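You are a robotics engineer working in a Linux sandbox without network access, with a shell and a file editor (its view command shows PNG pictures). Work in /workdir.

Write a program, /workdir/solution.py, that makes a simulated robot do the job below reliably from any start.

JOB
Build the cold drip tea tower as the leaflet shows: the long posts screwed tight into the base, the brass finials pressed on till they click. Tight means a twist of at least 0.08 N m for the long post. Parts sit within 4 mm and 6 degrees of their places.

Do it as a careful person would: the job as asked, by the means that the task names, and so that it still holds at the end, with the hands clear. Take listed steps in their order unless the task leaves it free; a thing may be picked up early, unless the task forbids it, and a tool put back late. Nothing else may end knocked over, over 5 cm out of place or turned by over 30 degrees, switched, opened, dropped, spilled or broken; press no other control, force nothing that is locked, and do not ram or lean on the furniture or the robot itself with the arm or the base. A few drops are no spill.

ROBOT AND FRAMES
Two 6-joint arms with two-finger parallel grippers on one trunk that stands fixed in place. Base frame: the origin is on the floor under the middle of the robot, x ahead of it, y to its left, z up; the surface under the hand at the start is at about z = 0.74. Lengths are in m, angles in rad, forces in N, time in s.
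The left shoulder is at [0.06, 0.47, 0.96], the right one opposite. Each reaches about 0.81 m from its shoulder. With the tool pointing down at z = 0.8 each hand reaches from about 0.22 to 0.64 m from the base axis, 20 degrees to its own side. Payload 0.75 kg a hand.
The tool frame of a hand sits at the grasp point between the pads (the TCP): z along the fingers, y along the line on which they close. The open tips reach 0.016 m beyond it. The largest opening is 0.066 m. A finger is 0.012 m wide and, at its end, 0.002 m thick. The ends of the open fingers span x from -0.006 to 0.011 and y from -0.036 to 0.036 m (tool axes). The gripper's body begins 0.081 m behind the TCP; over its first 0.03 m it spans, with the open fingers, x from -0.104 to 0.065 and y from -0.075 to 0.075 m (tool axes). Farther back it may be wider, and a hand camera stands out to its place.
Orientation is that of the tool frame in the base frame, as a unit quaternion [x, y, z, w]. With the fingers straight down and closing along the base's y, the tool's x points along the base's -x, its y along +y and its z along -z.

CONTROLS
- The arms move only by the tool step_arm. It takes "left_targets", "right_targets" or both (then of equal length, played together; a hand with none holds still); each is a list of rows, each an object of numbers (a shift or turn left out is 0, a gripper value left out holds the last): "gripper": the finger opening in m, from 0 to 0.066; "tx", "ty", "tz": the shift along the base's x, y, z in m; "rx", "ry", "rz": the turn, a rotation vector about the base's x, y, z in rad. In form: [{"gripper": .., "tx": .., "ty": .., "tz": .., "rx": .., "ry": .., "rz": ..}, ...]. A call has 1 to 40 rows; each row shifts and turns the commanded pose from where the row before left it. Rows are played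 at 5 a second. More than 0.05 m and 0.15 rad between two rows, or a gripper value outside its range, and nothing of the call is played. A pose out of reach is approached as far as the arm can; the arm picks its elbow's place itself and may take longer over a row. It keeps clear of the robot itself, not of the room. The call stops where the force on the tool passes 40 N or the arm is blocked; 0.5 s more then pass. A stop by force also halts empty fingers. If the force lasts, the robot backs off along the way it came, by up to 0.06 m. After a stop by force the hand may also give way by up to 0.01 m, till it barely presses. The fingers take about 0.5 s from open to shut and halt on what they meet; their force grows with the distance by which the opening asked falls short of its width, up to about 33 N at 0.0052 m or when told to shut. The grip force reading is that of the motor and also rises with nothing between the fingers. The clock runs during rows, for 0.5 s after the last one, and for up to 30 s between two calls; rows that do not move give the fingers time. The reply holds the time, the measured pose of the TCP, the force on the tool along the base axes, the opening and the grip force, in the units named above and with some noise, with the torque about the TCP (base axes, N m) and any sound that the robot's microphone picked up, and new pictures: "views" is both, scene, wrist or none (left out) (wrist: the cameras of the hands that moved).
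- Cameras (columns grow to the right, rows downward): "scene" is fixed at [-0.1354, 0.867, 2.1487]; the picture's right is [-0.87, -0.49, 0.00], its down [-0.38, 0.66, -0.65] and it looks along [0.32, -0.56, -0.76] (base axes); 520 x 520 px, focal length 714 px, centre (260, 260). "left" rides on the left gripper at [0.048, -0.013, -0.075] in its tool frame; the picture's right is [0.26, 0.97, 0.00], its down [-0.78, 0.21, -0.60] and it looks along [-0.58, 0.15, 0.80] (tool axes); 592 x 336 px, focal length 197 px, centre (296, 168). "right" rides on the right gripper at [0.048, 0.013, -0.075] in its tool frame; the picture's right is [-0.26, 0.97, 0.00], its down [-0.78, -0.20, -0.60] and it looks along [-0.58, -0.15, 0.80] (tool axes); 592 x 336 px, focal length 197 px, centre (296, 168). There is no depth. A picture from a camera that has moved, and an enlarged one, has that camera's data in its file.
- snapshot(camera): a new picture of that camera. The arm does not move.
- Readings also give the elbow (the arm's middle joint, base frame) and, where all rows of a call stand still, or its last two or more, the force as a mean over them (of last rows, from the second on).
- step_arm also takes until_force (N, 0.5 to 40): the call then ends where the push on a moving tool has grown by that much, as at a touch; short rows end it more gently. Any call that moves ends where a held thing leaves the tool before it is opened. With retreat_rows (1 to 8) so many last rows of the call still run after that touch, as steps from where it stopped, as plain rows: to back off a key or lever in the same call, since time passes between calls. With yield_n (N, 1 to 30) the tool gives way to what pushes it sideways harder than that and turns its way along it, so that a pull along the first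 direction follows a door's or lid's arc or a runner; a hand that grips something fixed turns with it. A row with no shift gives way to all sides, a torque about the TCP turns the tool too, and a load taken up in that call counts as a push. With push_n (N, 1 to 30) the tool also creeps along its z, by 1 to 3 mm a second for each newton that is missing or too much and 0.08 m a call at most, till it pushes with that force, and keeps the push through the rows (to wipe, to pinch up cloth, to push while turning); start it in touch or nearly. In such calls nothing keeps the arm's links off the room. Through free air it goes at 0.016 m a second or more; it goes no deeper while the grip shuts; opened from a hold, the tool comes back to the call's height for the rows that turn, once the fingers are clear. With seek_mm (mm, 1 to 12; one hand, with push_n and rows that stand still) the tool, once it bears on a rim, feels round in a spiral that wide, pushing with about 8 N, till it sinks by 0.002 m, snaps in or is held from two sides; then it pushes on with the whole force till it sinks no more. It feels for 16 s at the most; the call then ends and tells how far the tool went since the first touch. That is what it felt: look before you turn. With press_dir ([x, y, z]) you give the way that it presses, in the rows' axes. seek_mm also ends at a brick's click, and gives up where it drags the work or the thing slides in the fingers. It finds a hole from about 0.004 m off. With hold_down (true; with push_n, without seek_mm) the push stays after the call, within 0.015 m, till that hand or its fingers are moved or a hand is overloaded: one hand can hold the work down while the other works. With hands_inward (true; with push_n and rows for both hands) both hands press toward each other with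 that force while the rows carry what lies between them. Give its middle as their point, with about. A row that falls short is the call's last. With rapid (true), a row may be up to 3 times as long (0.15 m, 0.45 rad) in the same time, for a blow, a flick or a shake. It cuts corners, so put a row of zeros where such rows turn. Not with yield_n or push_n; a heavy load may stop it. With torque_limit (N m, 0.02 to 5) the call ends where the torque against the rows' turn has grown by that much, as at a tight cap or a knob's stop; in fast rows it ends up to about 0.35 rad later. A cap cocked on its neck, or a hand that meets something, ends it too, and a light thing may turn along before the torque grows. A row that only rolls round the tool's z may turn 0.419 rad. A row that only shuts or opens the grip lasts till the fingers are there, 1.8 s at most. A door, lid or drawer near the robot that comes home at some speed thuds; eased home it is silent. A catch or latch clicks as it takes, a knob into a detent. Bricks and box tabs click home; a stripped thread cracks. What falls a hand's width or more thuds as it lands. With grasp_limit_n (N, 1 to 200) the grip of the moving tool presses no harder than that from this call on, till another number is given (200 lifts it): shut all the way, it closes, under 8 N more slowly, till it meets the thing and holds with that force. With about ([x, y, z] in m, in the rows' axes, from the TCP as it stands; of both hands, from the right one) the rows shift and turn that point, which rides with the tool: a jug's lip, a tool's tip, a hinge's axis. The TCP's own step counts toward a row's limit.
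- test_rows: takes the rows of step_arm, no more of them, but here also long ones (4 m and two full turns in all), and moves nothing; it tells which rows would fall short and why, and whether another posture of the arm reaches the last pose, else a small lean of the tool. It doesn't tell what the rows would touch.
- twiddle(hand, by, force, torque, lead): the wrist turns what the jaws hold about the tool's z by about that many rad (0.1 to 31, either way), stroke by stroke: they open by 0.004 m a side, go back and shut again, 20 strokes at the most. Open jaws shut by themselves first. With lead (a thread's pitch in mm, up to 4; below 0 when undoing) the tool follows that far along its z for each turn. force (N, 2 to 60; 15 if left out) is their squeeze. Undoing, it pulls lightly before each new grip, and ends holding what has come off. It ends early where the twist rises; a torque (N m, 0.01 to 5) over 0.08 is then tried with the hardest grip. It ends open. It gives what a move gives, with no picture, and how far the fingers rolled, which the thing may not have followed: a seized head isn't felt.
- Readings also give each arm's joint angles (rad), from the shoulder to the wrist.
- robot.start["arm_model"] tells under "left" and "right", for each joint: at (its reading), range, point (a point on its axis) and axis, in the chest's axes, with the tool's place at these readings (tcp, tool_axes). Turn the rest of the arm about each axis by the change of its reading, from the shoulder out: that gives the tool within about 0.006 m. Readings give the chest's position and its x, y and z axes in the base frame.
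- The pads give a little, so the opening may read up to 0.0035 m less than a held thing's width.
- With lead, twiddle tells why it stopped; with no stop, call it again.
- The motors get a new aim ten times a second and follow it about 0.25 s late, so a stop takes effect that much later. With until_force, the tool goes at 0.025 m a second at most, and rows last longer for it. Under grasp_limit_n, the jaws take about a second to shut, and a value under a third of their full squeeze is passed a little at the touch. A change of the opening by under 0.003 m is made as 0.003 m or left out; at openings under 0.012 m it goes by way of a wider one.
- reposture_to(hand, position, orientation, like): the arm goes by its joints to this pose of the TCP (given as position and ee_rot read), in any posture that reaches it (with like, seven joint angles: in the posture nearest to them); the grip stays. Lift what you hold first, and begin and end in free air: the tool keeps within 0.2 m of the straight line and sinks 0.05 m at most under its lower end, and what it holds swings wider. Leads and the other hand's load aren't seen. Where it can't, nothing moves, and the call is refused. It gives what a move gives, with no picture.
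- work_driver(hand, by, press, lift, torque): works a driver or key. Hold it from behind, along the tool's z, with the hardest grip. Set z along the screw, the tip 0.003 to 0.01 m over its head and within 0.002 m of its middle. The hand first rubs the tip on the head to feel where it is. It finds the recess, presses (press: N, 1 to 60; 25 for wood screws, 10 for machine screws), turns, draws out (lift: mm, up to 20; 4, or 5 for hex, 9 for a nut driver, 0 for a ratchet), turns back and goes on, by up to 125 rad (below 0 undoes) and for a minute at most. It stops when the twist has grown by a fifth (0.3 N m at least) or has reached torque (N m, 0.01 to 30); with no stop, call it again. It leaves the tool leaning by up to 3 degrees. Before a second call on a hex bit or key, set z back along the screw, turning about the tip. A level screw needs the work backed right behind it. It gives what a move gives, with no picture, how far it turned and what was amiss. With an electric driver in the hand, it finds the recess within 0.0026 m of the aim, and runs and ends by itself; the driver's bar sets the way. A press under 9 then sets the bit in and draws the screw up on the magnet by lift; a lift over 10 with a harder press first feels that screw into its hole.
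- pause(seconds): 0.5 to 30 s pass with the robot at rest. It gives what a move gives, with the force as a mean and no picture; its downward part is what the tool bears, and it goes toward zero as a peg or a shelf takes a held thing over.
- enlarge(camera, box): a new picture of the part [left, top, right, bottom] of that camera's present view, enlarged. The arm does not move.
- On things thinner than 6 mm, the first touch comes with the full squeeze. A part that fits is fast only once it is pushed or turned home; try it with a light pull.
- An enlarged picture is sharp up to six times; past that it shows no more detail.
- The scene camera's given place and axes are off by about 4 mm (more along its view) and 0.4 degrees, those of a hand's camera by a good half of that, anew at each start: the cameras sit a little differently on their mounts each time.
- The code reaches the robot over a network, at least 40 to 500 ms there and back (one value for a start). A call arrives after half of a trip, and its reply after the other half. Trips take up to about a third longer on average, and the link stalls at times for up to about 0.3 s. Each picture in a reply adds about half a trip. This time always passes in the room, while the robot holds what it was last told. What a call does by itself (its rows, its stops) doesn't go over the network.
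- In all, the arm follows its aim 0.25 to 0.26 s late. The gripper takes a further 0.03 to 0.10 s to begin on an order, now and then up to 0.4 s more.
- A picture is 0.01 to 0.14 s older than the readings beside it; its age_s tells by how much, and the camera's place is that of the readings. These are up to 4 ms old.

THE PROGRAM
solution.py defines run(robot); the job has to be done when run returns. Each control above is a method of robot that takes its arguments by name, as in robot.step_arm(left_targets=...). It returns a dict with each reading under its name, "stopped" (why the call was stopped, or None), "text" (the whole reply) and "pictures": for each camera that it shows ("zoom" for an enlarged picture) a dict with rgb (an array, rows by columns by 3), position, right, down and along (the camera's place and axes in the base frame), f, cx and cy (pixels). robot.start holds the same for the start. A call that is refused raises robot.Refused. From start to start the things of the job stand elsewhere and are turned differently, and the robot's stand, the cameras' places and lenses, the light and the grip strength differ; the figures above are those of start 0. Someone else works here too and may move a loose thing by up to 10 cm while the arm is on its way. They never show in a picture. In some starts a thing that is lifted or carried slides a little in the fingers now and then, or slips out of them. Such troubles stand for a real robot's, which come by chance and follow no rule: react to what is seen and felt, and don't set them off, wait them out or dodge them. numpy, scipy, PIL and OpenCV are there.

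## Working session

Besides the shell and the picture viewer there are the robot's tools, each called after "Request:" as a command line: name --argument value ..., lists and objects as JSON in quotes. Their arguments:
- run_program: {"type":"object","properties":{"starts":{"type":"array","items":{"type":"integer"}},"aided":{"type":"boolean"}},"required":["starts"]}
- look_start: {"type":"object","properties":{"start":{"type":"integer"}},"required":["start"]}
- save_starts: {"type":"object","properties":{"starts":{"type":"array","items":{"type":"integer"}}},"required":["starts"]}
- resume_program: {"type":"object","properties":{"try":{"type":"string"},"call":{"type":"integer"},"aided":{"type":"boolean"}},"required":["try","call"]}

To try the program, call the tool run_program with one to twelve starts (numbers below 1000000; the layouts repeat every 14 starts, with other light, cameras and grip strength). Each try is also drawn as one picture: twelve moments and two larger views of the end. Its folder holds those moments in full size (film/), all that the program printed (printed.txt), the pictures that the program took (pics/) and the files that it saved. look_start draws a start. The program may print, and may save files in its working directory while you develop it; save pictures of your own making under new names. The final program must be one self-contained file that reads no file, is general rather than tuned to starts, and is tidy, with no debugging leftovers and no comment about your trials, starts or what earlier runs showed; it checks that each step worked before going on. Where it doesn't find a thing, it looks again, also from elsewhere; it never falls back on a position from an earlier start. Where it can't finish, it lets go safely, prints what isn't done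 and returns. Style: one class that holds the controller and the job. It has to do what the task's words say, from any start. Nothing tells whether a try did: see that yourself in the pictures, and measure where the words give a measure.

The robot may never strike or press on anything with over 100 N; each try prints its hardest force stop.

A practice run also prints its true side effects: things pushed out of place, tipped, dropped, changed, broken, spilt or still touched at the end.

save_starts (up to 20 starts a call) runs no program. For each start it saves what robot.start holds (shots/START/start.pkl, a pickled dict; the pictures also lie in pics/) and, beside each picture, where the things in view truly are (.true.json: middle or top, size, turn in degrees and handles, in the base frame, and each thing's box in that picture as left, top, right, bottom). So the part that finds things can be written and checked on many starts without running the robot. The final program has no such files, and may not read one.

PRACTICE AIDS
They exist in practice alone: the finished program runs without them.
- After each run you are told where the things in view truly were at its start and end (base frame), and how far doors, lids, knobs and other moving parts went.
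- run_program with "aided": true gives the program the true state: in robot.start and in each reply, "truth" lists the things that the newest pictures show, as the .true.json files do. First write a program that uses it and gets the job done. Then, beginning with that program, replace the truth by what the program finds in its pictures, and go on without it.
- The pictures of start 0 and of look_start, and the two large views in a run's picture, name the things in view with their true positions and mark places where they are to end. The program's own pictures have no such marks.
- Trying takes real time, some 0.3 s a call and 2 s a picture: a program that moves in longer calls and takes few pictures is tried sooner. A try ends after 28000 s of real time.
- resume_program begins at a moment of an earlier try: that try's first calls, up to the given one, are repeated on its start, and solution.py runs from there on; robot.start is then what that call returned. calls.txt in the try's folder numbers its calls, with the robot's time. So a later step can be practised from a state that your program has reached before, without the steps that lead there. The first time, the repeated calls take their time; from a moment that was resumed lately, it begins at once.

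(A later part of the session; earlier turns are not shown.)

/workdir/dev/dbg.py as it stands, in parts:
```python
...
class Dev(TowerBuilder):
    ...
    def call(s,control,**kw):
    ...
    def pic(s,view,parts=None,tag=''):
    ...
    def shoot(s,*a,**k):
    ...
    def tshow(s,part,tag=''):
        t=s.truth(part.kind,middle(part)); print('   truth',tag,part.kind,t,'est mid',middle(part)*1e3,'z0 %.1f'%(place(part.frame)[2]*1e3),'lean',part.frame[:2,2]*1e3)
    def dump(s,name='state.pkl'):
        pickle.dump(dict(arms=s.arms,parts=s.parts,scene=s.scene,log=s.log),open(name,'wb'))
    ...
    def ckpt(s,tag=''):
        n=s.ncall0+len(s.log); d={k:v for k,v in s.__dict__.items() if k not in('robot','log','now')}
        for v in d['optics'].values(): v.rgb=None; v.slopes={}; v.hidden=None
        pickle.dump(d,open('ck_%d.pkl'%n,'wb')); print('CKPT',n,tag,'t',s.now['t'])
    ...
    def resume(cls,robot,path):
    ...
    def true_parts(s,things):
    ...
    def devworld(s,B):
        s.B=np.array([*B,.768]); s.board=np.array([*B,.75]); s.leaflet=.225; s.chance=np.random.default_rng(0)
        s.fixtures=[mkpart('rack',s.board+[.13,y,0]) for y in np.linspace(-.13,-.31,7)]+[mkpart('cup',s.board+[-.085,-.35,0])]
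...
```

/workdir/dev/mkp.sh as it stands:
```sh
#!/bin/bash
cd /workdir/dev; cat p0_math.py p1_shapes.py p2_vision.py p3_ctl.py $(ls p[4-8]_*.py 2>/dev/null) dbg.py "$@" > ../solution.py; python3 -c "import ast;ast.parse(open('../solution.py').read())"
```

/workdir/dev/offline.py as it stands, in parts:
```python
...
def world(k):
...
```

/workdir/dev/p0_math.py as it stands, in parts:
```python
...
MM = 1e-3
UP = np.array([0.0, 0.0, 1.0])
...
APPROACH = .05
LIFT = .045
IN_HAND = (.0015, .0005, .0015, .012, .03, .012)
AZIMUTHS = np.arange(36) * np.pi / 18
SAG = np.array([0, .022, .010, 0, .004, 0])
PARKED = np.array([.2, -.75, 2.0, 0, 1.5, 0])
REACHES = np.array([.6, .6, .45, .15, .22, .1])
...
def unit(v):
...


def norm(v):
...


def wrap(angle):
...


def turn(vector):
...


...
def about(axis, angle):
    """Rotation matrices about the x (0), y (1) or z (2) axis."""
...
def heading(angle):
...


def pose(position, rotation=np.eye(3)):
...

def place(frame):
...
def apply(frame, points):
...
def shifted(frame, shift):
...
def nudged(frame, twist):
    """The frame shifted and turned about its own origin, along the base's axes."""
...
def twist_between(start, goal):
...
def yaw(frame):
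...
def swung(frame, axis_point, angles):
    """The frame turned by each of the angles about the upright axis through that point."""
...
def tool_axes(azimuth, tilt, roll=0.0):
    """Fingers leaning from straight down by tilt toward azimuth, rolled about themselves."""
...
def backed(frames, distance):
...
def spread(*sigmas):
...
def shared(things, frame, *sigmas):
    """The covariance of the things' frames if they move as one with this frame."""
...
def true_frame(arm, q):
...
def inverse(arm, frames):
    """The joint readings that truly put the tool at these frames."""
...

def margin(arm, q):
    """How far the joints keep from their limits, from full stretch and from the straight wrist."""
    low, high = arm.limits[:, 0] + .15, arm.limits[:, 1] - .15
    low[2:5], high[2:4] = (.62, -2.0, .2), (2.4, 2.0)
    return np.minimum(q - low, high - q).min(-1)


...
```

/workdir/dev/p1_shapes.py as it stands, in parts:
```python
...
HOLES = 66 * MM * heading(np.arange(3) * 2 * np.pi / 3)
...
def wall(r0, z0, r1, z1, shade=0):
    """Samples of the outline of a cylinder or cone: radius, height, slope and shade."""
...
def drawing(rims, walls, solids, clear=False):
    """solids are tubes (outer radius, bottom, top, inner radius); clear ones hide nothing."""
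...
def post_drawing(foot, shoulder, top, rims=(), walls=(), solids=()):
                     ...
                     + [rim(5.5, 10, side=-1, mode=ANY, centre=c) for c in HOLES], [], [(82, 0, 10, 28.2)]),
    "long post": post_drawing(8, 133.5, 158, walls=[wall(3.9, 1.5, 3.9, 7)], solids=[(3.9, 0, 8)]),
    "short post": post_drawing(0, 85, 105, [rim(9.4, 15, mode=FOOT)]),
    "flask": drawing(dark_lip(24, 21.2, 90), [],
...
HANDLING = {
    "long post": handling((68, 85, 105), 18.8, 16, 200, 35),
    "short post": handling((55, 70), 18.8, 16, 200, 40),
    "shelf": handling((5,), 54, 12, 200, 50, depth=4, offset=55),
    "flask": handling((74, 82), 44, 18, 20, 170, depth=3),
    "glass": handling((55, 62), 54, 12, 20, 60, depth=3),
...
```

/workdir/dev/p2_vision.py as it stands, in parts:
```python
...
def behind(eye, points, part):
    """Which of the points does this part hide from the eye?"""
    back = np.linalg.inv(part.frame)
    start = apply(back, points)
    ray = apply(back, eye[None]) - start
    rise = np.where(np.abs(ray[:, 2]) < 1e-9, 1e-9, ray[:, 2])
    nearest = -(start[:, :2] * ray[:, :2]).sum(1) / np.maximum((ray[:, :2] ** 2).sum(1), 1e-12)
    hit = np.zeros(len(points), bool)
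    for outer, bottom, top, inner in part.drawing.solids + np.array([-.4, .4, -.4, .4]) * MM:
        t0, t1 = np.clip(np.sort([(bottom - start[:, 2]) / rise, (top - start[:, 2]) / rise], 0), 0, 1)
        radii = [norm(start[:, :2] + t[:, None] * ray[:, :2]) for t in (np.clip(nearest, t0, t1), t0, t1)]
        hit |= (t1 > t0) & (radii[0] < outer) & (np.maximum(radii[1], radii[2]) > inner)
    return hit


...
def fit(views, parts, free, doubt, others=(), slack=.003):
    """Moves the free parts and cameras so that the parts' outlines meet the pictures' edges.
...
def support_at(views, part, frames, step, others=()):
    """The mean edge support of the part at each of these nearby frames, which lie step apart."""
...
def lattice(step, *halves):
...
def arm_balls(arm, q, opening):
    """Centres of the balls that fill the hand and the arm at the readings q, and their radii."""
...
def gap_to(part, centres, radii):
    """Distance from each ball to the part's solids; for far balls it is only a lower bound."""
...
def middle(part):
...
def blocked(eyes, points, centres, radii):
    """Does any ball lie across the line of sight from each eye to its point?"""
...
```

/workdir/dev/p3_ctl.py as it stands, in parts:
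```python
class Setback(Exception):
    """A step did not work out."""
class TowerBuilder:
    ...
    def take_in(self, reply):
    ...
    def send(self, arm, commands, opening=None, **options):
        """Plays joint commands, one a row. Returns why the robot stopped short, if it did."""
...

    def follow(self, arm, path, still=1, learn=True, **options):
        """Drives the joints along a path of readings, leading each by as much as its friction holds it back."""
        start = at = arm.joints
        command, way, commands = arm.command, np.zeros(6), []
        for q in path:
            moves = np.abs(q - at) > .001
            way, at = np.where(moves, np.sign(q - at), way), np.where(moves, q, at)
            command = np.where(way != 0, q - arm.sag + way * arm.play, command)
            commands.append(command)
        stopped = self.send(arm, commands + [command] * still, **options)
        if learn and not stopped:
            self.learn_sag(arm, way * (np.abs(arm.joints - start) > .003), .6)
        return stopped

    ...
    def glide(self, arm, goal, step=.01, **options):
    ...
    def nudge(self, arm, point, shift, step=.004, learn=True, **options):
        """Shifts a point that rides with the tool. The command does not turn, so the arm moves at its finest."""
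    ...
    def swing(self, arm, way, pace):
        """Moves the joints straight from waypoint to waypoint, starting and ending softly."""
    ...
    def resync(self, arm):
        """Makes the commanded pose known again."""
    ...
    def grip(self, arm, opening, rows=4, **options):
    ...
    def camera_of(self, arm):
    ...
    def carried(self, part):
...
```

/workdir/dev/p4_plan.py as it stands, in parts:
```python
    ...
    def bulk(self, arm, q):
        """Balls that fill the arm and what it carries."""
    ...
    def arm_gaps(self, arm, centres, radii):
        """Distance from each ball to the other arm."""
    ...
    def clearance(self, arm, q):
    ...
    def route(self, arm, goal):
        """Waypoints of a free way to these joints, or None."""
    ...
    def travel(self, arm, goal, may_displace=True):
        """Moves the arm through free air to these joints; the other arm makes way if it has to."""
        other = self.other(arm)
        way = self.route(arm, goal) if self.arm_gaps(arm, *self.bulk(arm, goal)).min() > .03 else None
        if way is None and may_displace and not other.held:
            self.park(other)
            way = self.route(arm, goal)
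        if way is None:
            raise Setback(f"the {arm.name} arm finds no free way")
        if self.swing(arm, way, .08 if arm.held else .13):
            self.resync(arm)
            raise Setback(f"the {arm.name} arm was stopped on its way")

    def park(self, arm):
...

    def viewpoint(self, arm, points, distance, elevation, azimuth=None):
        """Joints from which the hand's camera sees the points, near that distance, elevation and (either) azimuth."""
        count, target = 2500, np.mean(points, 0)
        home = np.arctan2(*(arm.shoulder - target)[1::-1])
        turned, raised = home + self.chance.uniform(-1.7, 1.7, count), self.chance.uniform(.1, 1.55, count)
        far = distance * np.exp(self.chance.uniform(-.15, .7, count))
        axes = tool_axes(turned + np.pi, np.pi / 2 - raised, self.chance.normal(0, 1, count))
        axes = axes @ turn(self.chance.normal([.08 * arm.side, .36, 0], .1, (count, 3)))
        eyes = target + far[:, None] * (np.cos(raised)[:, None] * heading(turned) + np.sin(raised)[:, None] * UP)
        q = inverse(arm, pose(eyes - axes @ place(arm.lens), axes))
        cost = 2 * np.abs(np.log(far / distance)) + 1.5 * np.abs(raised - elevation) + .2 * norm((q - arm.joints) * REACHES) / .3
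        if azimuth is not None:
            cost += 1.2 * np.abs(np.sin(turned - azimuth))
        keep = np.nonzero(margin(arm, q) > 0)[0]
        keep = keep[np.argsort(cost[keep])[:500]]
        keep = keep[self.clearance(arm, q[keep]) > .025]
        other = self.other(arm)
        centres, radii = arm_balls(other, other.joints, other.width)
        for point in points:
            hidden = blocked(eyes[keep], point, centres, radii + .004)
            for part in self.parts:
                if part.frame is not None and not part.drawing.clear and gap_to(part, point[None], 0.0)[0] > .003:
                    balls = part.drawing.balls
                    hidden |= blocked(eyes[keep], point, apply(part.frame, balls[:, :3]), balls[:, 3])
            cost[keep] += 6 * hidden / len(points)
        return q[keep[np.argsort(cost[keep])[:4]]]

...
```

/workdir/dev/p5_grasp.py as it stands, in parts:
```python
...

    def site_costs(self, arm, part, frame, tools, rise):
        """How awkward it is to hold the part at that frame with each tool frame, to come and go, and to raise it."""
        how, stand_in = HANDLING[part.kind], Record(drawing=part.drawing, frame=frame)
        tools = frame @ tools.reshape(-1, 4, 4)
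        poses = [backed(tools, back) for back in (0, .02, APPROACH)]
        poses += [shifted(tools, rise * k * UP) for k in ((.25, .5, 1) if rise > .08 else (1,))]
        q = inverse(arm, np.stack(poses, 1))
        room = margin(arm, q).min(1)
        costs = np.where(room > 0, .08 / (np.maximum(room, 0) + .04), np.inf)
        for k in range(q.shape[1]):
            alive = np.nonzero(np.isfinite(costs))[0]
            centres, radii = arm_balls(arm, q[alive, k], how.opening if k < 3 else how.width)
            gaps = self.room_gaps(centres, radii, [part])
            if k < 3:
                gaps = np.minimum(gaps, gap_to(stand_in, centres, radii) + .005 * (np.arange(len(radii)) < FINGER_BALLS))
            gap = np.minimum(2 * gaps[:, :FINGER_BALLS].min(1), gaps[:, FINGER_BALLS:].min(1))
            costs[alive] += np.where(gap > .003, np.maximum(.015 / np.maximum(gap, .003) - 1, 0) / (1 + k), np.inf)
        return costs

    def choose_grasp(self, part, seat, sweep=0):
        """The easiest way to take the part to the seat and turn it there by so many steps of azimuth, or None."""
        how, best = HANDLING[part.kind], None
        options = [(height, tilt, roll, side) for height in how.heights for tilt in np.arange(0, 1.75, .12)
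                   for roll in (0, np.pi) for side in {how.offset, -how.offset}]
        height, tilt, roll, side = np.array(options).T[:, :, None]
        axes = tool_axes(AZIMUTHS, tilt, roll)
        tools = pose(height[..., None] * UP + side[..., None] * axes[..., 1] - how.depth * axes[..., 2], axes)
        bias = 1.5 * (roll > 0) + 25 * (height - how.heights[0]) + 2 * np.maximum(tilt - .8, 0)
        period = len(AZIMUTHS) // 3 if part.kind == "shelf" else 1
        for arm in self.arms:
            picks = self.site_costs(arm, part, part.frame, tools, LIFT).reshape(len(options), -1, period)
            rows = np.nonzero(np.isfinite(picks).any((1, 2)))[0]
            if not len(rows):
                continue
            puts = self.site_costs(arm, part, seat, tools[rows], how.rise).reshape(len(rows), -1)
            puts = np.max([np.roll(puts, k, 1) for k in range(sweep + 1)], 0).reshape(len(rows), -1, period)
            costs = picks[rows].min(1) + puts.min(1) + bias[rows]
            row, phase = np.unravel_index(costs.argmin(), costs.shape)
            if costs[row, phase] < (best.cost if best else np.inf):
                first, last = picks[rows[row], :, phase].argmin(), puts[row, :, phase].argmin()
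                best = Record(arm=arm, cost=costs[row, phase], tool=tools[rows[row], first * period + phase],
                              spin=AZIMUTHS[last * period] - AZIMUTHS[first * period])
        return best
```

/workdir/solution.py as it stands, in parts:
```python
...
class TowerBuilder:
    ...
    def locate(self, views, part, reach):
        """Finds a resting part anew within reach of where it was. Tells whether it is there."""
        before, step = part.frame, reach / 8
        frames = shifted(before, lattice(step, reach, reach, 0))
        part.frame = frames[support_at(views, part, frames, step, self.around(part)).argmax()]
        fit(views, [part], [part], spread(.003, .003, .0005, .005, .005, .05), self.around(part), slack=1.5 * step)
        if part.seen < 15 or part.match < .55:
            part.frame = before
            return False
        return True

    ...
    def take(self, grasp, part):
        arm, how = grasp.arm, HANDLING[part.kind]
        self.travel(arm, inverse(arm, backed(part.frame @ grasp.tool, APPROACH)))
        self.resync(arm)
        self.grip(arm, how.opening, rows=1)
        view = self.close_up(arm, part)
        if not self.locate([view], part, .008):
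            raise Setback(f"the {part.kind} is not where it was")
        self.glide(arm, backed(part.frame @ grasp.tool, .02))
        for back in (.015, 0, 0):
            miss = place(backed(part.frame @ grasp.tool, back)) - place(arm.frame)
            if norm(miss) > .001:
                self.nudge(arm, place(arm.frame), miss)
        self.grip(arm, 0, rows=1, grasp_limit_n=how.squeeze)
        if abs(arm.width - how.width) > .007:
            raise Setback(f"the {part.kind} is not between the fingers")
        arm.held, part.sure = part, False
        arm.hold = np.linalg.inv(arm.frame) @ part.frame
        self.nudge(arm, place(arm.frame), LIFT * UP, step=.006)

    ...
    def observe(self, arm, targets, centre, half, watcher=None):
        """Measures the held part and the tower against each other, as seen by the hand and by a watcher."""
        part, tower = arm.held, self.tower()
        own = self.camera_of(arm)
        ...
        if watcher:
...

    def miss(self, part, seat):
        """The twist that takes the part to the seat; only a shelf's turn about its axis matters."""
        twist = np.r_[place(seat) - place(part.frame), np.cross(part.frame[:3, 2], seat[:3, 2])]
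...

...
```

```bash
cd /workdir
cd dev; python3 - <<'E'
def sub(f,a,b):
    s=open(f).read(); assert s.count(a)==1,(f,a,s.count(a)); open(f,'w').write(s.replace(a,b))
sub('p1_shapes.py','post_drawing(8, 133.5, 158, walls=[wall(3.9, 1.5, 3.9, 7)], solids=[(3.9, 0, 8)])','post_drawing(9, 134, 158, walls=[wall(3.9, 1.5, 3.9, 8)], solids=[(3.9, 0, 9)])')
s=open('p1_shapes.py').read()
s=s.rstrip('\n')+'''

# The leaflet's steps: the part, the height of its seat over the board, how deep it enters and if it goes on a post.
LEAFLET = [("long post", 14, 4, True), ("flask", 18, 4, False), ("shelf", 143, 24, False), ("glass", 125, 28, False),
           ("short post", 153, 14, True), ("shelf", 238, 20, False), ("finial", 248, 10, True),
           ("globe", 215, 12, False), ("lid", 333, 8, False)]
THREAD = Record(length=5 * MM, pitch=1.5 * MM)


'''
open('p1_shapes.py','w').write(s)
sub('p0_math.py','''def margin(arm, q):
    """How far the joints keep from their limits, from full stretch and from the straight wrist."""
    low, high = arm.limits[:, 0] + .15, arm.limits[:, 1] - .15
    low[2:5], high[2:4] = (.62, -2.0, .2), (2.4, 2.0)''','''def margin(arm, q):
    """How far the joints keep from their limits, from full stretch and from the straight wrist."""
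    low, high = arm.limits[:, 0] + .15, arm.limits[:, 1] - .15
    low[2:5], high[2:4] = (.5, -2.0, .17), (2.4, 2.0)''')

# viewpoint: keep clear of where the other arm will work; stay if the present view will do
s=open('p4_plan.py').read(); i=s.index('    def viewpoint')
s=s[:i]+'''    def viewpoints(self, arm, points, distance, elevation, azimuth, reserved):
        """Joints from which the hand's camera sees the points, near that distance, elevation and (either) azimuth.

        They keep clear of the other arm at its present and its reserved joints.
        """
        count, target, other = 2500, np.mean(points, 0), self.other(arm)
        home = np.arctan2(*(arm.shoulder - target)[1::-1])
        turned, raised = home + self.chance.uniform(-1.7, 1.7, count), self.chance.uniform(.05, 1.55, count)
        far = distance * np.exp(self.chance.uniform(-.15, .7, count))
        axes = tool_axes(turned + np.pi, np.pi / 2 - raised, self.chance.normal(0, 1, count))
        axes = axes @ turn(self.chance.normal([.08 * arm.side, .3, 0], .1, (count, 3)))
        eyes = target + far[:, None] * (np.cos(raised)[:, None] * heading(turned) + np.sin(raised)[:, None] * UP)
        q = np.vstack([arm.joints, inverse(arm, pose(eyes - axes @ place(arm.lens), axes))])
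        cameras = true_frame(arm, q) @ arm.lens
        eyes, sight = place(cameras), apply(np.linalg.inv(cameras), target[None])[:, 0]
        away = unit(eyes - target)
        cost = 2 * np.abs(np.log(norm(sight) / distance)) + 1.5 * np.abs(np.arcsin(away[:, 2]) - elevation)
        cost += .6 * norm((q - arm.joints) * REACHES) - .6 * (np.arange(len(q)) == 0)
        if azimuth is not None:
            cost += 1.5 * np.abs(np.sin(np.arctan2(away[:, 1], away[:, 0]) - azimuth))
        aimed = (np.abs(sight[:, 0]) < .6 * sight[:, 2]) & (np.abs(sight[:, 1] + .3 * sight[:, 2]) < .3 * sight[:, 2])
        keep = np.nonzero((margin(arm, q) > 0) & aimed)[0]
        keep = keep[np.argsort(cost[keep])[:500]]
        keep = keep[self.clearance(arm, q[keep]) > .025]
        mine, sizes = self.bulk(arm, q[keep])
        for joints in reserved:
            theirs, radii = self.bulk(other, joints)
            clear = (cdist(mine.reshape(-1, 3), theirs) - radii).min(1).reshape(len(keep), -1) - sizes > .03
            keep, mine = keep[clear.all(1)], mine[clear.all(1)]
        centres, radii = arm_balls(other, reserved[0] if len(reserved) else other.joints, other.width)
        for point in points:
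            hidden = blocked(eyes[keep], point, centres, radii + .003)
            for part in self.parts:
                if part.frame is not None and not self.carried(part) and gap_to(part, point[None], 0.0)[0] > .001:
                    hidden |= behind(eyes[keep], np.tile(point, (len(keep), 1)), part)
            cost[keep] += 6 * hidden / len(points)
        return q[keep[np.argsort(cost[keep])[:4]]]

    def look_from(self, arm, points, distance, elevation, azimuth=None, reserved=()):
        """Brings the hand's camera to a viewpoint. Tells whether it got to one."""
        for q in self.viewpoints(arm, np.atleast_2d(points), distance, elevation, azimuth, reserved):
            if (q == arm.joints).all():
                return True
            way = self.route(arm, q)
            if way is not None:
                self.move(arm, way)
                return True
        return False

'''
s=s.replace('''        if self.swing(arm, way, .08 if arm.held else .13):
            self.resync(arm)''','''        self.move(arm, way)

    def move(self, arm, way):
        if self.swing(arm, way, .09 if arm.held else .14):
            self.resync(arm)''')
open('p4_plan.py','w').write(s)
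sub('p2_vision.py','ray = apply(back, eye[None]) - start','ray = apply(back, np.atleast_2d(eye)) - start')

s=open('p5_grasp.py').read(); i=s.index('    def choose_grasp')
s=s[:i]+'''    def choose_grasp(self, part, seat, sweep=0, arms=None, heights=None, tilts=TILTS):
        """The easiest way to take the part to the seat and turn it there by so many steps of azimuth, or None."""
        how, best = HANDLING[part.kind], None
        heights = how.heights if heights is None else heights
        options = [(height, tilt, roll, side) for height in heights for tilt in tilts
                   for roll in (0, np.pi) for side in {how.offset, -how.offset}]
        height, tilt, roll, side = np.array(options).T[:, :, None]
        axes = tool_axes(AZIMUTHS, tilt, roll)
        tools = pose(height[..., None] * UP + side[..., None] * axes[..., 1] - how.depth * axes[..., 2], axes)
        bias = 1.5 * (roll > 0) + 25 * np.abs(height - heights[0]) + 2 * np.maximum(tilt - .8, 0)
        period = len(AZIMUTHS) // 3 if part.kind == "shelf" else 1
        for arm in arms or self.arms:
            picks = self.site_costs(arm, part, part.frame, tools, LIFT).reshape(len(options), -1, period)
            rows = np.nonzero(np.isfinite(picks).any((1, 2)))[0]
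            if not len(rows):
                continue
            puts = self.site_costs(arm, part, seat, tools[rows], how.rise).reshape(len(rows), -1)
            puts = np.max([np.roll(puts, k, 1) for k in range(sweep + 1)], 0).reshape(len(rows), -1, period)
            costs = picks[rows].min(1) + puts.min(1) + bias[rows]
            row, phase = np.unravel_index(costs.argmin(), costs.shape)
            if costs[row, phase] < (best.cost if best else np.inf):
                first, last = picks[rows[row], :, phase].argmin(), puts[row, :, phase].argmin()
                best = Record(arm=arm, part=part, cost=costs[row, phase], tool=tools[rows[row], first * period + phase],
                              spin=AZIMUTHS[last * period] - AZIMUTHS[first * period])
        return best

'''
s=s.replace('''            if k < 3:
                gaps = np.minimum(gaps, gap_to(stand_in''','''            if self.other(arm).held is part and frame is part.frame and k < 3:
                giver = self.other(arm)
                there, sizes = arm_balls(giver, giver.joints, how.opening)
                gaps = np.minimum(gaps, (cdist(centres.reshape(-1, 3), there) - sizes).min(1).reshape(gaps.shape) - radii - .003)
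            if k < 3:
                gaps = np.minimum(gaps, gap_to(stand_in''')
open('p5_grasp.py','w').write(s)
sub('p0_math.py','AZIMUTHS = np.arange(36) * np.pi / 18\n','AZIMUTHS = np.arange(36) * np.pi / 18\nTILTS = np.r_[0:1:.08, 1.05:1.8:.12]\n')
E
cat > p6_carry.py <<'E'
    # ------------------------------------------------------------ taking

    def around(self, part):
        return [other for other in self.parts + self.fixtures if other is not part and other.frame is not None]

    def locate(self, views, part, reach):
        """Finds a resting part anew within reach of where it was. Tells whether it is there."""
        before, step = part.frame, reach / 8
        frames = shifted(before, lattice(step, reach, reach, 0))
        part.frame = frames[support_at(views, part, frames, step, self.around(part)).argmax()]
        fit(views, [part], [part], spread(.003, .003, .0005, .005, .005, .05), self.around(part), slack=1.5 * step)
        if part.seen < 15 or part.match < .5:
            part.frame = before
            return False
        return True

    def close_up(self, arm, part):
        size = part.drawing
        return self.shoot(self.camera_of(arm), middle(part), max(size.height / 2, size.radius) + .02)

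    def take(self, grasp):
        """Grips the part, from where it rests or from the other hand."""
        arm, part, how = grasp.arm, grasp.part, HANDLING[grasp.part.kind]
        giver = self.other(arm) if self.other(arm).held is part else None
        self.travel(arm, inverse(arm, backed(part.frame @ grasp.tool, APPROACH)))
        self.resync(arm)
        self.grip(arm, how.opening, rows=1)
        if not self.locate([self.close_up(arm, part)], part, .008):
            raise Setback(f"the {part.kind} is not where it was")
        frame = part.frame
        self.glide(arm, backed(frame @ grasp.tool, .015))
        for _ in range(3):
            miss = place(frame @ grasp.tool) - place(arm.frame)
            if norm(miss) > .001:
                self.nudge(arm, place(arm.frame), miss)
        self.grip(arm, 0, rows=1, grasp_limit_n=how.squeeze)
        if abs(arm.width - how.width) > .007:
            raise Setback(f"the {part.kind} is not between the fingers")
        if giver:
            self.let_go(giver)
        arm.held, arm.hold, part.sure = part, np.linalg.inv(arm.frame) @ frame, False
        if giver:
            self.take_in(self.now)
            self.park(giver)
        else:
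            self.nudge(arm, place(arm.frame), LIFT * UP, step=.007)

    def let_go(self, arm):
        """Opens the fingers and draws them back along themselves."""
        part, arm.held = arm.held, None
        self.grip(arm, HANDLING[part.kind].opening, rows=1)
        self.nudge(arm, place(arm.frame), -APPROACH * arm.frame[:3, 2], step=.008)

    # ------------------------------------------------------------ putting

    def tower(self):
        return [part for part in self.parts if part.seated]

    def seat_of(self, step, above=0.0):
        """The frame where the step's part belongs, as the tower now stands."""
        base = self.base.frame
        frame = pose(place(base) * [1, 1, 0] + (self.board[2] + step.height + above) * UP, about(2, yaw(base)))
        frame = shifted(frame, frame[:3, :3] @ step.offset)
        posts = [part for part in self.tower() if part.kind.endswith("post")][-3:]
        if step.kind in ("short post", "finial"):
            pins = [place(part.frame) + part.drawing.height * part.frame[:3, 2] for part in self.tower() if part.kind.endswith("post")]
            frame[:2, 3] = min(pins, key=lambda pin: norm(pin - place(frame)))[:2]
        elif step.kind == "shelf":
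            pins = np.array([place(part.frame) + part.drawing.height * part.frame[:3, 2] for part in posts])[:, :2]
            spokes = (pins - pins.mean(0)) @ [1, 1j] * np.exp(-1j * yaw(base))
            frame = pose(np.r_[pins.mean(0), frame[2, 3]], about(2, yaw(base) + np.angle((spokes ** 3).sum()) / 3))
        elif step.kind in ("glass", "globe", "lid"):
            holder = [part for part in self.tower() if part.kind in ("shelf", "globe")][-1]
            frame[:2, 3] = (place(holder.frame) + holder.drawing.height * holder.frame[:3, 2])[:2]
        return frame

    def observe(self, arm, centre, half, watcher, search=False):
        """Measures the held part and the tower against each other, as seen by the hand and by a watcher."""
        part, tower = arm.held, self.tower()
        own = self.camera_of(arm)
        views = [self.shoot(own, centre, half + .02)]
        doubts = [shared([own, part], arm.frame, *[.0012] * 3, *[.003] * 3) + block_diag(
                      spread(*[.0001] * 3, *[.0005] * 3), shared([part], arm.frame, *IN_HAND)),
                  shared(tower, self.base.frame, .001, .001, .0001, .001, .001, .01)
                  + block_diag(*[shared([p], p.frame, *[.0002] * 3, *[.002] * 3) for p in tower])]
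        free = [own, part, *tower]
        if watcher:
            free.append(self.camera_of(watcher))
            views.append(self.shoot(free[-1], centre, half))
            doubts.append(spread(*[.0015] * 3, *[.005] * 3))
        if search:
            self.search_in_hand(arm, views)
        before = own.frame
        near = [p for p in tower if gap_to(p, centre[None], 0.0)[0] < half + .03]
        fit(views, [part, *near], free, block_diag(*doubts), self.parts, slack=.004)
        hand = own.frame @ np.linalg.inv(before) @ arm.frame
        arm.hold = np.linalg.inv(hand) @ part.frame
        return views

    def search_in_hand(self, arm, views):
        """Searches how far the part has slid and swung between the fingers."""
        part, across = arm.held, arm.frame[:3, 1]
        trials = lattice(.002, .018, .008, .012)
        along = part.frame[:3, 2]
        shifts = np.outer(trials[:, 0], along) + np.outer(trials[:, 1], np.cross(along, across))
        frames = pose(place(arm.frame) + shifts, turn(np.outer(trials[:, 2] / .05, across))) @ shifted(part.frame, -place(arm.frame))
        part.frame = frames[(support_at(views, part, frames, .002, self.around(part)) - 3 * norm(trials)).argmax()]

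    def miss(self, part, seat):
        """The twist that takes the part to the seat; only a shelf's turn about its axis matters."""
        twist = np.r_[place(seat) - place(part.frame), np.cross(part.frame[:3, 2], seat[:3, 2])]
        if part.kind == "shelf":
            twist[5] = wrap(3 * (yaw(seat) - yaw(part.frame))) / 3
        return twist

    def correct(self, arm, twist, least_turn):
        """Moves the held part by this twist; a turn of less than least_turn is left out."""
        part = arm.hold
        if norm(twist[3:]) > least_turn:
            return self.glide(arm, nudged(arm.frame @ part, twist) @ np.linalg.inv(part), step=.007)
        return self.nudge(arm, place(arm.frame @ part), twist[:3] * (np.abs(twist[:3]) > .0003), step=.007)

    def bring(self, grasp, step):
        """Carries the part over its seat and posts the other hand to watch. Returns the watcher, if there is one."""
        arm, how, other = grasp.arm, HANDLING[step.kind], self.other(grasp.arm)
        seat = self.seat_of(step)
        tool = seat @ pose(np.zeros(3), about(2, grasp.spin)) @ np.linalg.inv(arm.hold)
        self.travel(arm, inverse(arm, shifted(tool, how.rise * UP)))
        poses = [shifted(tool, step.entry * UP), tool, backed(tool, APPROACH)]
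        if step.kind == "long post":
            poses += list(swung(tool, place(seat), np.array([-.5, -1, -1.5])))
        mouth = place(seat) + (step.entry + .004) * UP
        if step.kind == "shelf":
            points = mouth + HOLES @ seat[:3, :3].T - .01 * UP
        else:
            points = mouth + np.outer([0, .5, .9], UP) * min(arm.held.drawing.height, .09 if step.kind == "flask" else .05)
        across = np.arctan2(tool[1, 1], tool[0, 1])
        return other if self.look_from(other, points, .22, .4, across, inverse(arm, np.array(poses))) else None

    def aim(self, arm, step, watcher):
        """Steers the held part till it hovers squarely just over its seat."""
        part, size = arm.held, arm.held.drawing
        half = max(size.radius + .01, min(size.height * .7, .06), .03)
        fine = .008 if step.kind == "shelf" else .02
        hover = step.entry + .012
        for tries in range(10):
            centre = place(self.seat_of(step, step.entry + min(size.height / 2, half - .02)))
            if tries == 0 and place(part.frame)[2] > centre[2] + .02:
                self.correct(arm, self.miss(part, self.seat_of(step, hover + .015)), 0)
            self.observe(arm, centre, half + .015 * (tries == 0), watcher, search=tries == 0 or part.match < .5)
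            miss = self.miss(part, self.seat_of(step, hover))
            self.trace(arm, miss)
            if part.match < .4:
                continue
            level = norm(miss[3:]) < fine * (1 + tries / 4)
            if level and norm(miss[:2]) < .0006 + .0001 * tries and hover < step.entry + .005 and abs(miss[2]) < .002:
                return
            if level or tries > 1:
                miss[2] += step.entry + .003 - hover
                hover = step.entry + .003
            self.correct(arm, miss, np.inf if level else 0)
        raise Setback(f"the {part.kind} can't be aimed at its place")

    def sink(self, arm, step):
        """Lowers the aimed part into its seat. Returns how far it stays above it."""
        part = arm.held
        left = place(part.frame)[2] - place(self.seat_of(step))[2]
        start = place(arm.frame)[2] - left
        for goal in sorted({max(step.entry - .006, -.002), -.002}, reverse=True):
            self.nudge(arm, place(arm.frame @ arm.hold), (goal - left) * UP, step=.003, learn=False)
            left = place(arm.frame)[2] - start
            self.trace(arm, np.array([left]))
            if left > max(goal, 0) + .003:
                break
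        return left

    def put(self, grasp, step):
        arm = grasp.arm
        watcher = self.bring(grasp, step)
        for _ in range(4):
            self.aim(arm, step, watcher)
            left = self.sink(arm, step)
            if left < .002 + (.008 if step.kind == "finial" else 0):
                return watcher
            self.nudge(arm, place(arm.frame), (step.entry + .008 - left) * UP)
        raise Setback(f"the {step.kind} does not go in")

    # ------------------------------------------------------------ screwing

    def screw(self, arm, step, watcher):
        """Turns the post in, stroke by stroke. The light grip slips once it is tight, which spares the thread."""
        part, how = arm.held, HANDLING[step.kind]
        tool = np.linalg.inv(self.seat_of(step)) @ arm.frame
        tool[:2, 3] = 0
        tool[:3, :3] = tool_axes(np.arctan2(tool[1, 2], tool[0, 2]), np.arccos(-tool[2, 2]), np.pi * (tool[2, 0] > 0))
        angles = np.arange(-14, 15) * np.pi / 18
        free = self.site_costs(arm, part, self.seat_of(step), swung(tool, np.zeros(3), angles), 0, back=0) < 3
        free &= self.arm_gaps(arm, *arm_balls(arm, inverse(arm, self.seat_of(step) @ swung(tool, np.zeros(3), angles)), how.opening)).min(1) > .02
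        low, high = (sign * min(np.argmin(np.r_[free[14 + sign::sign], False]), most) * np.pi / 18 for sign, most in ((-1, 11), (1, 4)))
        if high - low < .5:
            raise Setback("there is no room to turn the post")

        def arc(start, end):
            rows = int(abs(end - start) / .135) + 1
            return inverse(arm, self.seat_of(step) @ swung(tool, np.zeros(3), np.linspace(start, end, rows + 1)[1:]))

        def stroke(squeeze):
            self.follow(arm, arc(low, high), opening=how.opening, wait=2)
            self.grip(arm, 0, rows=1, grasp_limit_n=squeeze)
            self.follow(arm, arc(high, low), learn=False)
            return self.now[arm.name + "_torque"][2]

        self.follow(arm, arc(0, low), learn=False)
        arm.held, part.seated, part.frame = None, True, self.seat_of(step)
        turned, twists = -low, []
        while turned < 2 * np.pi * THREAD.length / THREAD.pitch + 4:
            twists.append(stroke(12))
            turned += high - low
            print('stroke', turned, twists[-1], arm.force, twist_between(self.seat_of(step) @ swung(tool, np.zeros(3), low), arm.frame) * 1e3)
        part.frame = shifted(self.seat_of(step), -THREAD.length * UP)
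        arm.held, arm.hold = part, np.linalg.inv(arm.frame) @ part.frame

E
python3 - <<'E'
def sub(f,a,b):
    s=open(f).read(); assert s.count(a)==1,(f,a,s.count(a)); open(f,'w').write(s.replace(a,b))
sub('p5_grasp.py','def site_costs(self, arm, part, frame, tools, rise):','def site_costs(self, arm, part, frame, tools, rise, back=APPROACH):')
sub('p5_grasp.py','[backed(tools, back) for back in (0, .02, APPROACH)]','[backed(tools, k * back) for k in (0, .4, 1)]')
sub('p3_ctl.py','def follow(self, arm, path, still=1, learn=True, **options):','def follow(self, arm, path, wait=0, learn=True, **options):')
sub('p3_ctl.py','stopped = self.send(arm, commands + [command] * still, **options)','stopped = self.send(arm, [arm.command] * wait + commands + [command], **options)')
sub('dbg.py',"    def dump(s","""    def trace(s,arm,m):
        p=arm.held; print('   %d t%.0f'%(s.ncall0+len(s.log),s.now['t']),p.kind,p.seen,'%.2f'%p.match,m*1e3,'F',arm.force)
    def observe(s,*a,**k):
        s.views=super().observe(*a,**k); s.seenparts=[Record(**vars(p)) for p in s.parts if p.seated or s.carried(p)]; return s.views
    def pics(s,tag=''):
        for v in s.views: s.pic(v,s.seenparts,tag)
    def dump(s""")
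sub('dbg.py',"s.B=np.array([*B,.768]);","s.base=s.parts[0]; s.B=np.array([*B,.768]);")
E
cat > p7_job.py <<'E'
    # ------------------------------------------------------------ the job

    def steps(self):
        return [Record(kind=kind, height=height * MM, entry=entry * MM, offset=offset)
                for kind, height, entry, on_post in LEAFLET for offset in (HOLES if on_post else [np.zeros(3)])]

    def plan(self, steps):
        """The easiest of these like steps, with a grasp for it; None if no hand can do one directly."""
        plans = []
        for step in steps:
            for part in self.parts:
                if part.kind == step.kind and not part.seated and part.frame is not None:
                    grasp = self.choose_grasp(part, self.seat_of(step), 8 if step.kind == "long post" else 0)
                    if grasp:
                        plans.append((grasp, step))
        return min(plans, key=lambda plan: plan[0].cost, default=None)

    def fit_part(self, grasp, step):
        arm, part = grasp.arm, grasp.part
        self.take(grasp)
        watcher = self.put(grasp, step)
        if step.kind == "long post":
            self.screw(arm, step, watcher)
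        else:
            part.frame = pose(place(self.seat_of(step)), about(2, yaw(self.seat_of(step))))
        self.let_go(arm)
        part.seated = True
        self.parts.remove(part)
        self.parts.append(part)

E
cat > e10.py <<'E'
def run(robot):
    b=Dev.resume(robot,'/workdir/runs/007_start6/ck_30.pkl'); b.devworld((.435,.01)); b.true_parts(b.call('snapshot',camera='scene')['truth'])
    for a in b.arms: b.resync(a)
    b.todo=b.steps(); go(b,5)
E
cat >> dbg.py <<'E'
def go(b,n):
    for _ in range(n):
        step=b.todo[0]; t=time.process_time(); g,step=b.plan([step]); T=g.part.frame@g.tool
        print('==',step.kind,g.arm.name,'cost %.1f tilt %.2f'%(g.cost,np.arccos(-T[2,2])),'cpu %.1f'%(time.process_time()-t),'t',b.now['t'])
        try: b.fit_part(g,step)
        except Exception:
            traceback.print_exc(); print(traceback.format_exc()[-300:]); b.pic(b.last,None,'fail'); b.ckpt('fail')
            if hasattr(b,'views'): b.pics('fail')
            return
        b.pics(step.kind.replace(' ','')); b.tshow(g.part); b.tshow(b.base); b.todo.pop(0); b.ckpt(step.kind)
E
python3 - <<'E'
s=open('/workdir/dev/dbg.py').read()
s=s.replace("not in('robot','log','now')","not in('robot','log','now','views','last','seenparts')")
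open('/workdir/dev/dbg.py','w').write(s)
s=open('/workdir/dev/p7_job.py').read()
s=s.replace("""        self.parts.remove(part)
        self.parts.append(part)
""","""        self.parts = [other for other in self.parts if other is not part] + [part]
""")
open('/workdir/dev/p7_job.py','w').write(s)
E
bash mkp.sh e10.py
```

```text
(no output)
```

Request:
resume_program --try "007_start6" --call 30 --aided true

```text
start 6: the program ran to its end; ended at 707 s after 259 calls; force stops 1, the hardest at 42 N; side effects: dt shelf1 is still touched; picture: runs/019_start6/film.png
truly, at the start (base frame, m): ring shelf middle [0.52, 0.315, 0.767], turned -90.0 degrees; ring shelf middle [0.34, 0.215, 0.767], turned -90.0 degrees; short post middle [0.47, -0.14, 0.802], turned -90.0 degrees; short post middle [0.47, -0.21, 0.802], turned -90.0 degrees; short post middle [0.47, -0.28, 0.802], turned -90.0 degrees; tea flask middle [0.298, -0.155, 0.795], turned -57.0 degrees; leaf glass middle [0.479, -0.359, 0.786], turned 92.0 degrees; water globe middle [0.285, -0.414, 0.803], turned 63.0 degrees; globe lid middle [0.513, 0.175, 0.765], turned 132.0 degrees; long post middle [0.565, -0.14, 0.836], turned 90.0 degrees; brass finial middle [0.585, 0.163, 0.763], turned 53.0 degrees; long post middle [0.565, -0.21, 0.836], turned 90.0 degrees; brass finial middle [0.58, 0.115, 0.763], turned 90.0 degrees; long post middle [0.565, -0.28, 0.836], turned 90.0 degrees; brass finial middle [0.58, 0.055, 0.763], turned 90.0 degrees; wiper cage middle [0.47, -0.8, 0.775], turned -90.0 degrees
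truly, at the end (base frame, m): ring shelf middle [0.52, 0.316, 0.767], turned -90.0 degrees; ring shelf middle [0.352, 0.208, 0.779], turned -89.0 degrees; short post middle [0.47, -0.139, 0.802], turned -90.0 degrees; short post middle [0.47, -0.209, 0.802], turned -90.0 degrees; short post middle [0.47, -0.279, 0.802], turned -90.0 degrees; tea flask middle [0.429, 0.002, 0.813], turned 40.0 degrees; leaf glass middle [0.479, -0.358, 0.786], turned 92.0 degrees; water globe middle [0.285, -0.414, 0.803], turned 63.0 degrees; globe lid middle [0.513, 0.176, 0.765], turned 132.0 degrees; long post middle [0.391, -0.053, 0.838], turned 89.0 degrees; brass finial middle [0.585, 0.164, 0.763], turned 53.0 degrees; long post middle [0.399, 0.061, 0.838], turned 126.0 degrees; brass finial middle [0.58, 0.116, 0.763], turned 90.0 degrees; long post middle [0.493, -0.003, 0.838], turned 121.0 degrees; brass finial middle [0.58, 0.056, 0.763], turned 90.0 degrees; tower base middle [0.428, 0.002, 0.761], turned -94.0 degrees
3134224 0.05 [-4.8 -9.1  2.7] [  1.1  -3.1  -1.2 -11.2  10.8  -5.7]
stroke 22.86381320112572 0.07 [ -4.5 -10.9   3.2] [ 0.7 -3.5 -1.1 -7.6 11.7 -9. ]
stroke 25.481807079117214 0.18 [-5.1 -9.6  2.5] [  1.3  -4.5  -2.2 -16.9  14.5  -2.8]
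   truth  long post [([0.391, -0.053, 0.838], 89.0, 0, [0.759, 0.917])] est mid [392.4 -52.  838. ] z0 759.0 lean [0. 0.]
   truth  base [([0.427, 0.002, 0.761], -94.0, 0, [0.75, 0.772])] est mid [428.8   3.  761. ] z0 750.0 lean [1.8 0.2]
CKPT 250 long post t 630.9
== flask right cost 1.5 tilt 0.40 cpu 0.4 t 630.9
   266 t675 flask 70 0.89 [ -0.5  -2.  -13.8  11.6  -6.1   0. ] F [1.2 0.  0.5]
   269 t677 flask 78 0.82 [ 1.   0.3  1.3  7.4  2.4 -0. ] F [0.  0.1 0.1]
   272 t679 flask 82 0.83 [ 0.9  1.2  0.3 17.7 -8.7  0. ] F [-2.8 -3.7 -0.8]
   275 t680 flask 77 0.83 [ -0.3   0.8   0.7  20.9 -10.9   0. ] F [-3.5 -4.2 -0.4]
   276 t682 flask 77 0.83 [1.2] F [-3.9 -3.9  1.4]
   truth  flask [([0.429, 0.002, 0.813], 40.0, 0, [0.768, 0.858])] est mid [427.7   1.8 813. ] z0 768.0 lean [0. 0.]
   truth  base [([0.427, 0.002, 0.761], -94.0, 0, [0.75, 0.772])] est mid [427.7   1.8 760.7] z0 749.7 lean [ 0.  -1.2]
CKPT 280 flask t 686.0
== shelf left cost 0.7 tilt 0.72 cpu 0.6 t 686.0
  [256 step_arm] stopped in row 8 (left hand): the force on the tool passed its limit at 42 N (the readings are from after the stop); the commanded pose is now the measured one ['stops so far: 1, the hardest at 42 N', 'stopped in row 8 (left hand): the force on the tool passed its limit at 42 N (the readings are from after the stop); the commanded pose is now the measured one']
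  [257 step_arm] None ['stops so far: 1, the hardest at 42 N']
  [258 step_arm] None ['stops so far: 1, the hardest at 42 N']
  [259 step_arm] None ['stops so far: 1, the hardest at 42 N']
Traceback (most recent call last):
  File "solution.py", line 1360, in go
    try: b.fit_part(g,step)
         ~~~~~~~~~~^^^^^^^^
  File "solution.py", line 1254, in fit_part
    self.take(grasp)
    ~~~~~~~~~^^^^^^^
  File "solution.py", line 1050, in take
    raise Setback(f"the {part.kind} is not between the fingers")
<run_path>.Setback: the shelf is not between the fingers
y: b.fit_part(g,step)
         ~~~~~~~~~~^^^^^^^^
  File "solution.py", line 1254, in fit_part
    self.take(grasp)
    ~~~~~~~~~^^^^^^^
  File "solution.py", line 1050, in take
    raise Setback(f"the {part.kind} is not between the fingers")
<run_path>.Setback: the shelf is not between the fingers

CKPT 289 fail t 706.5
```

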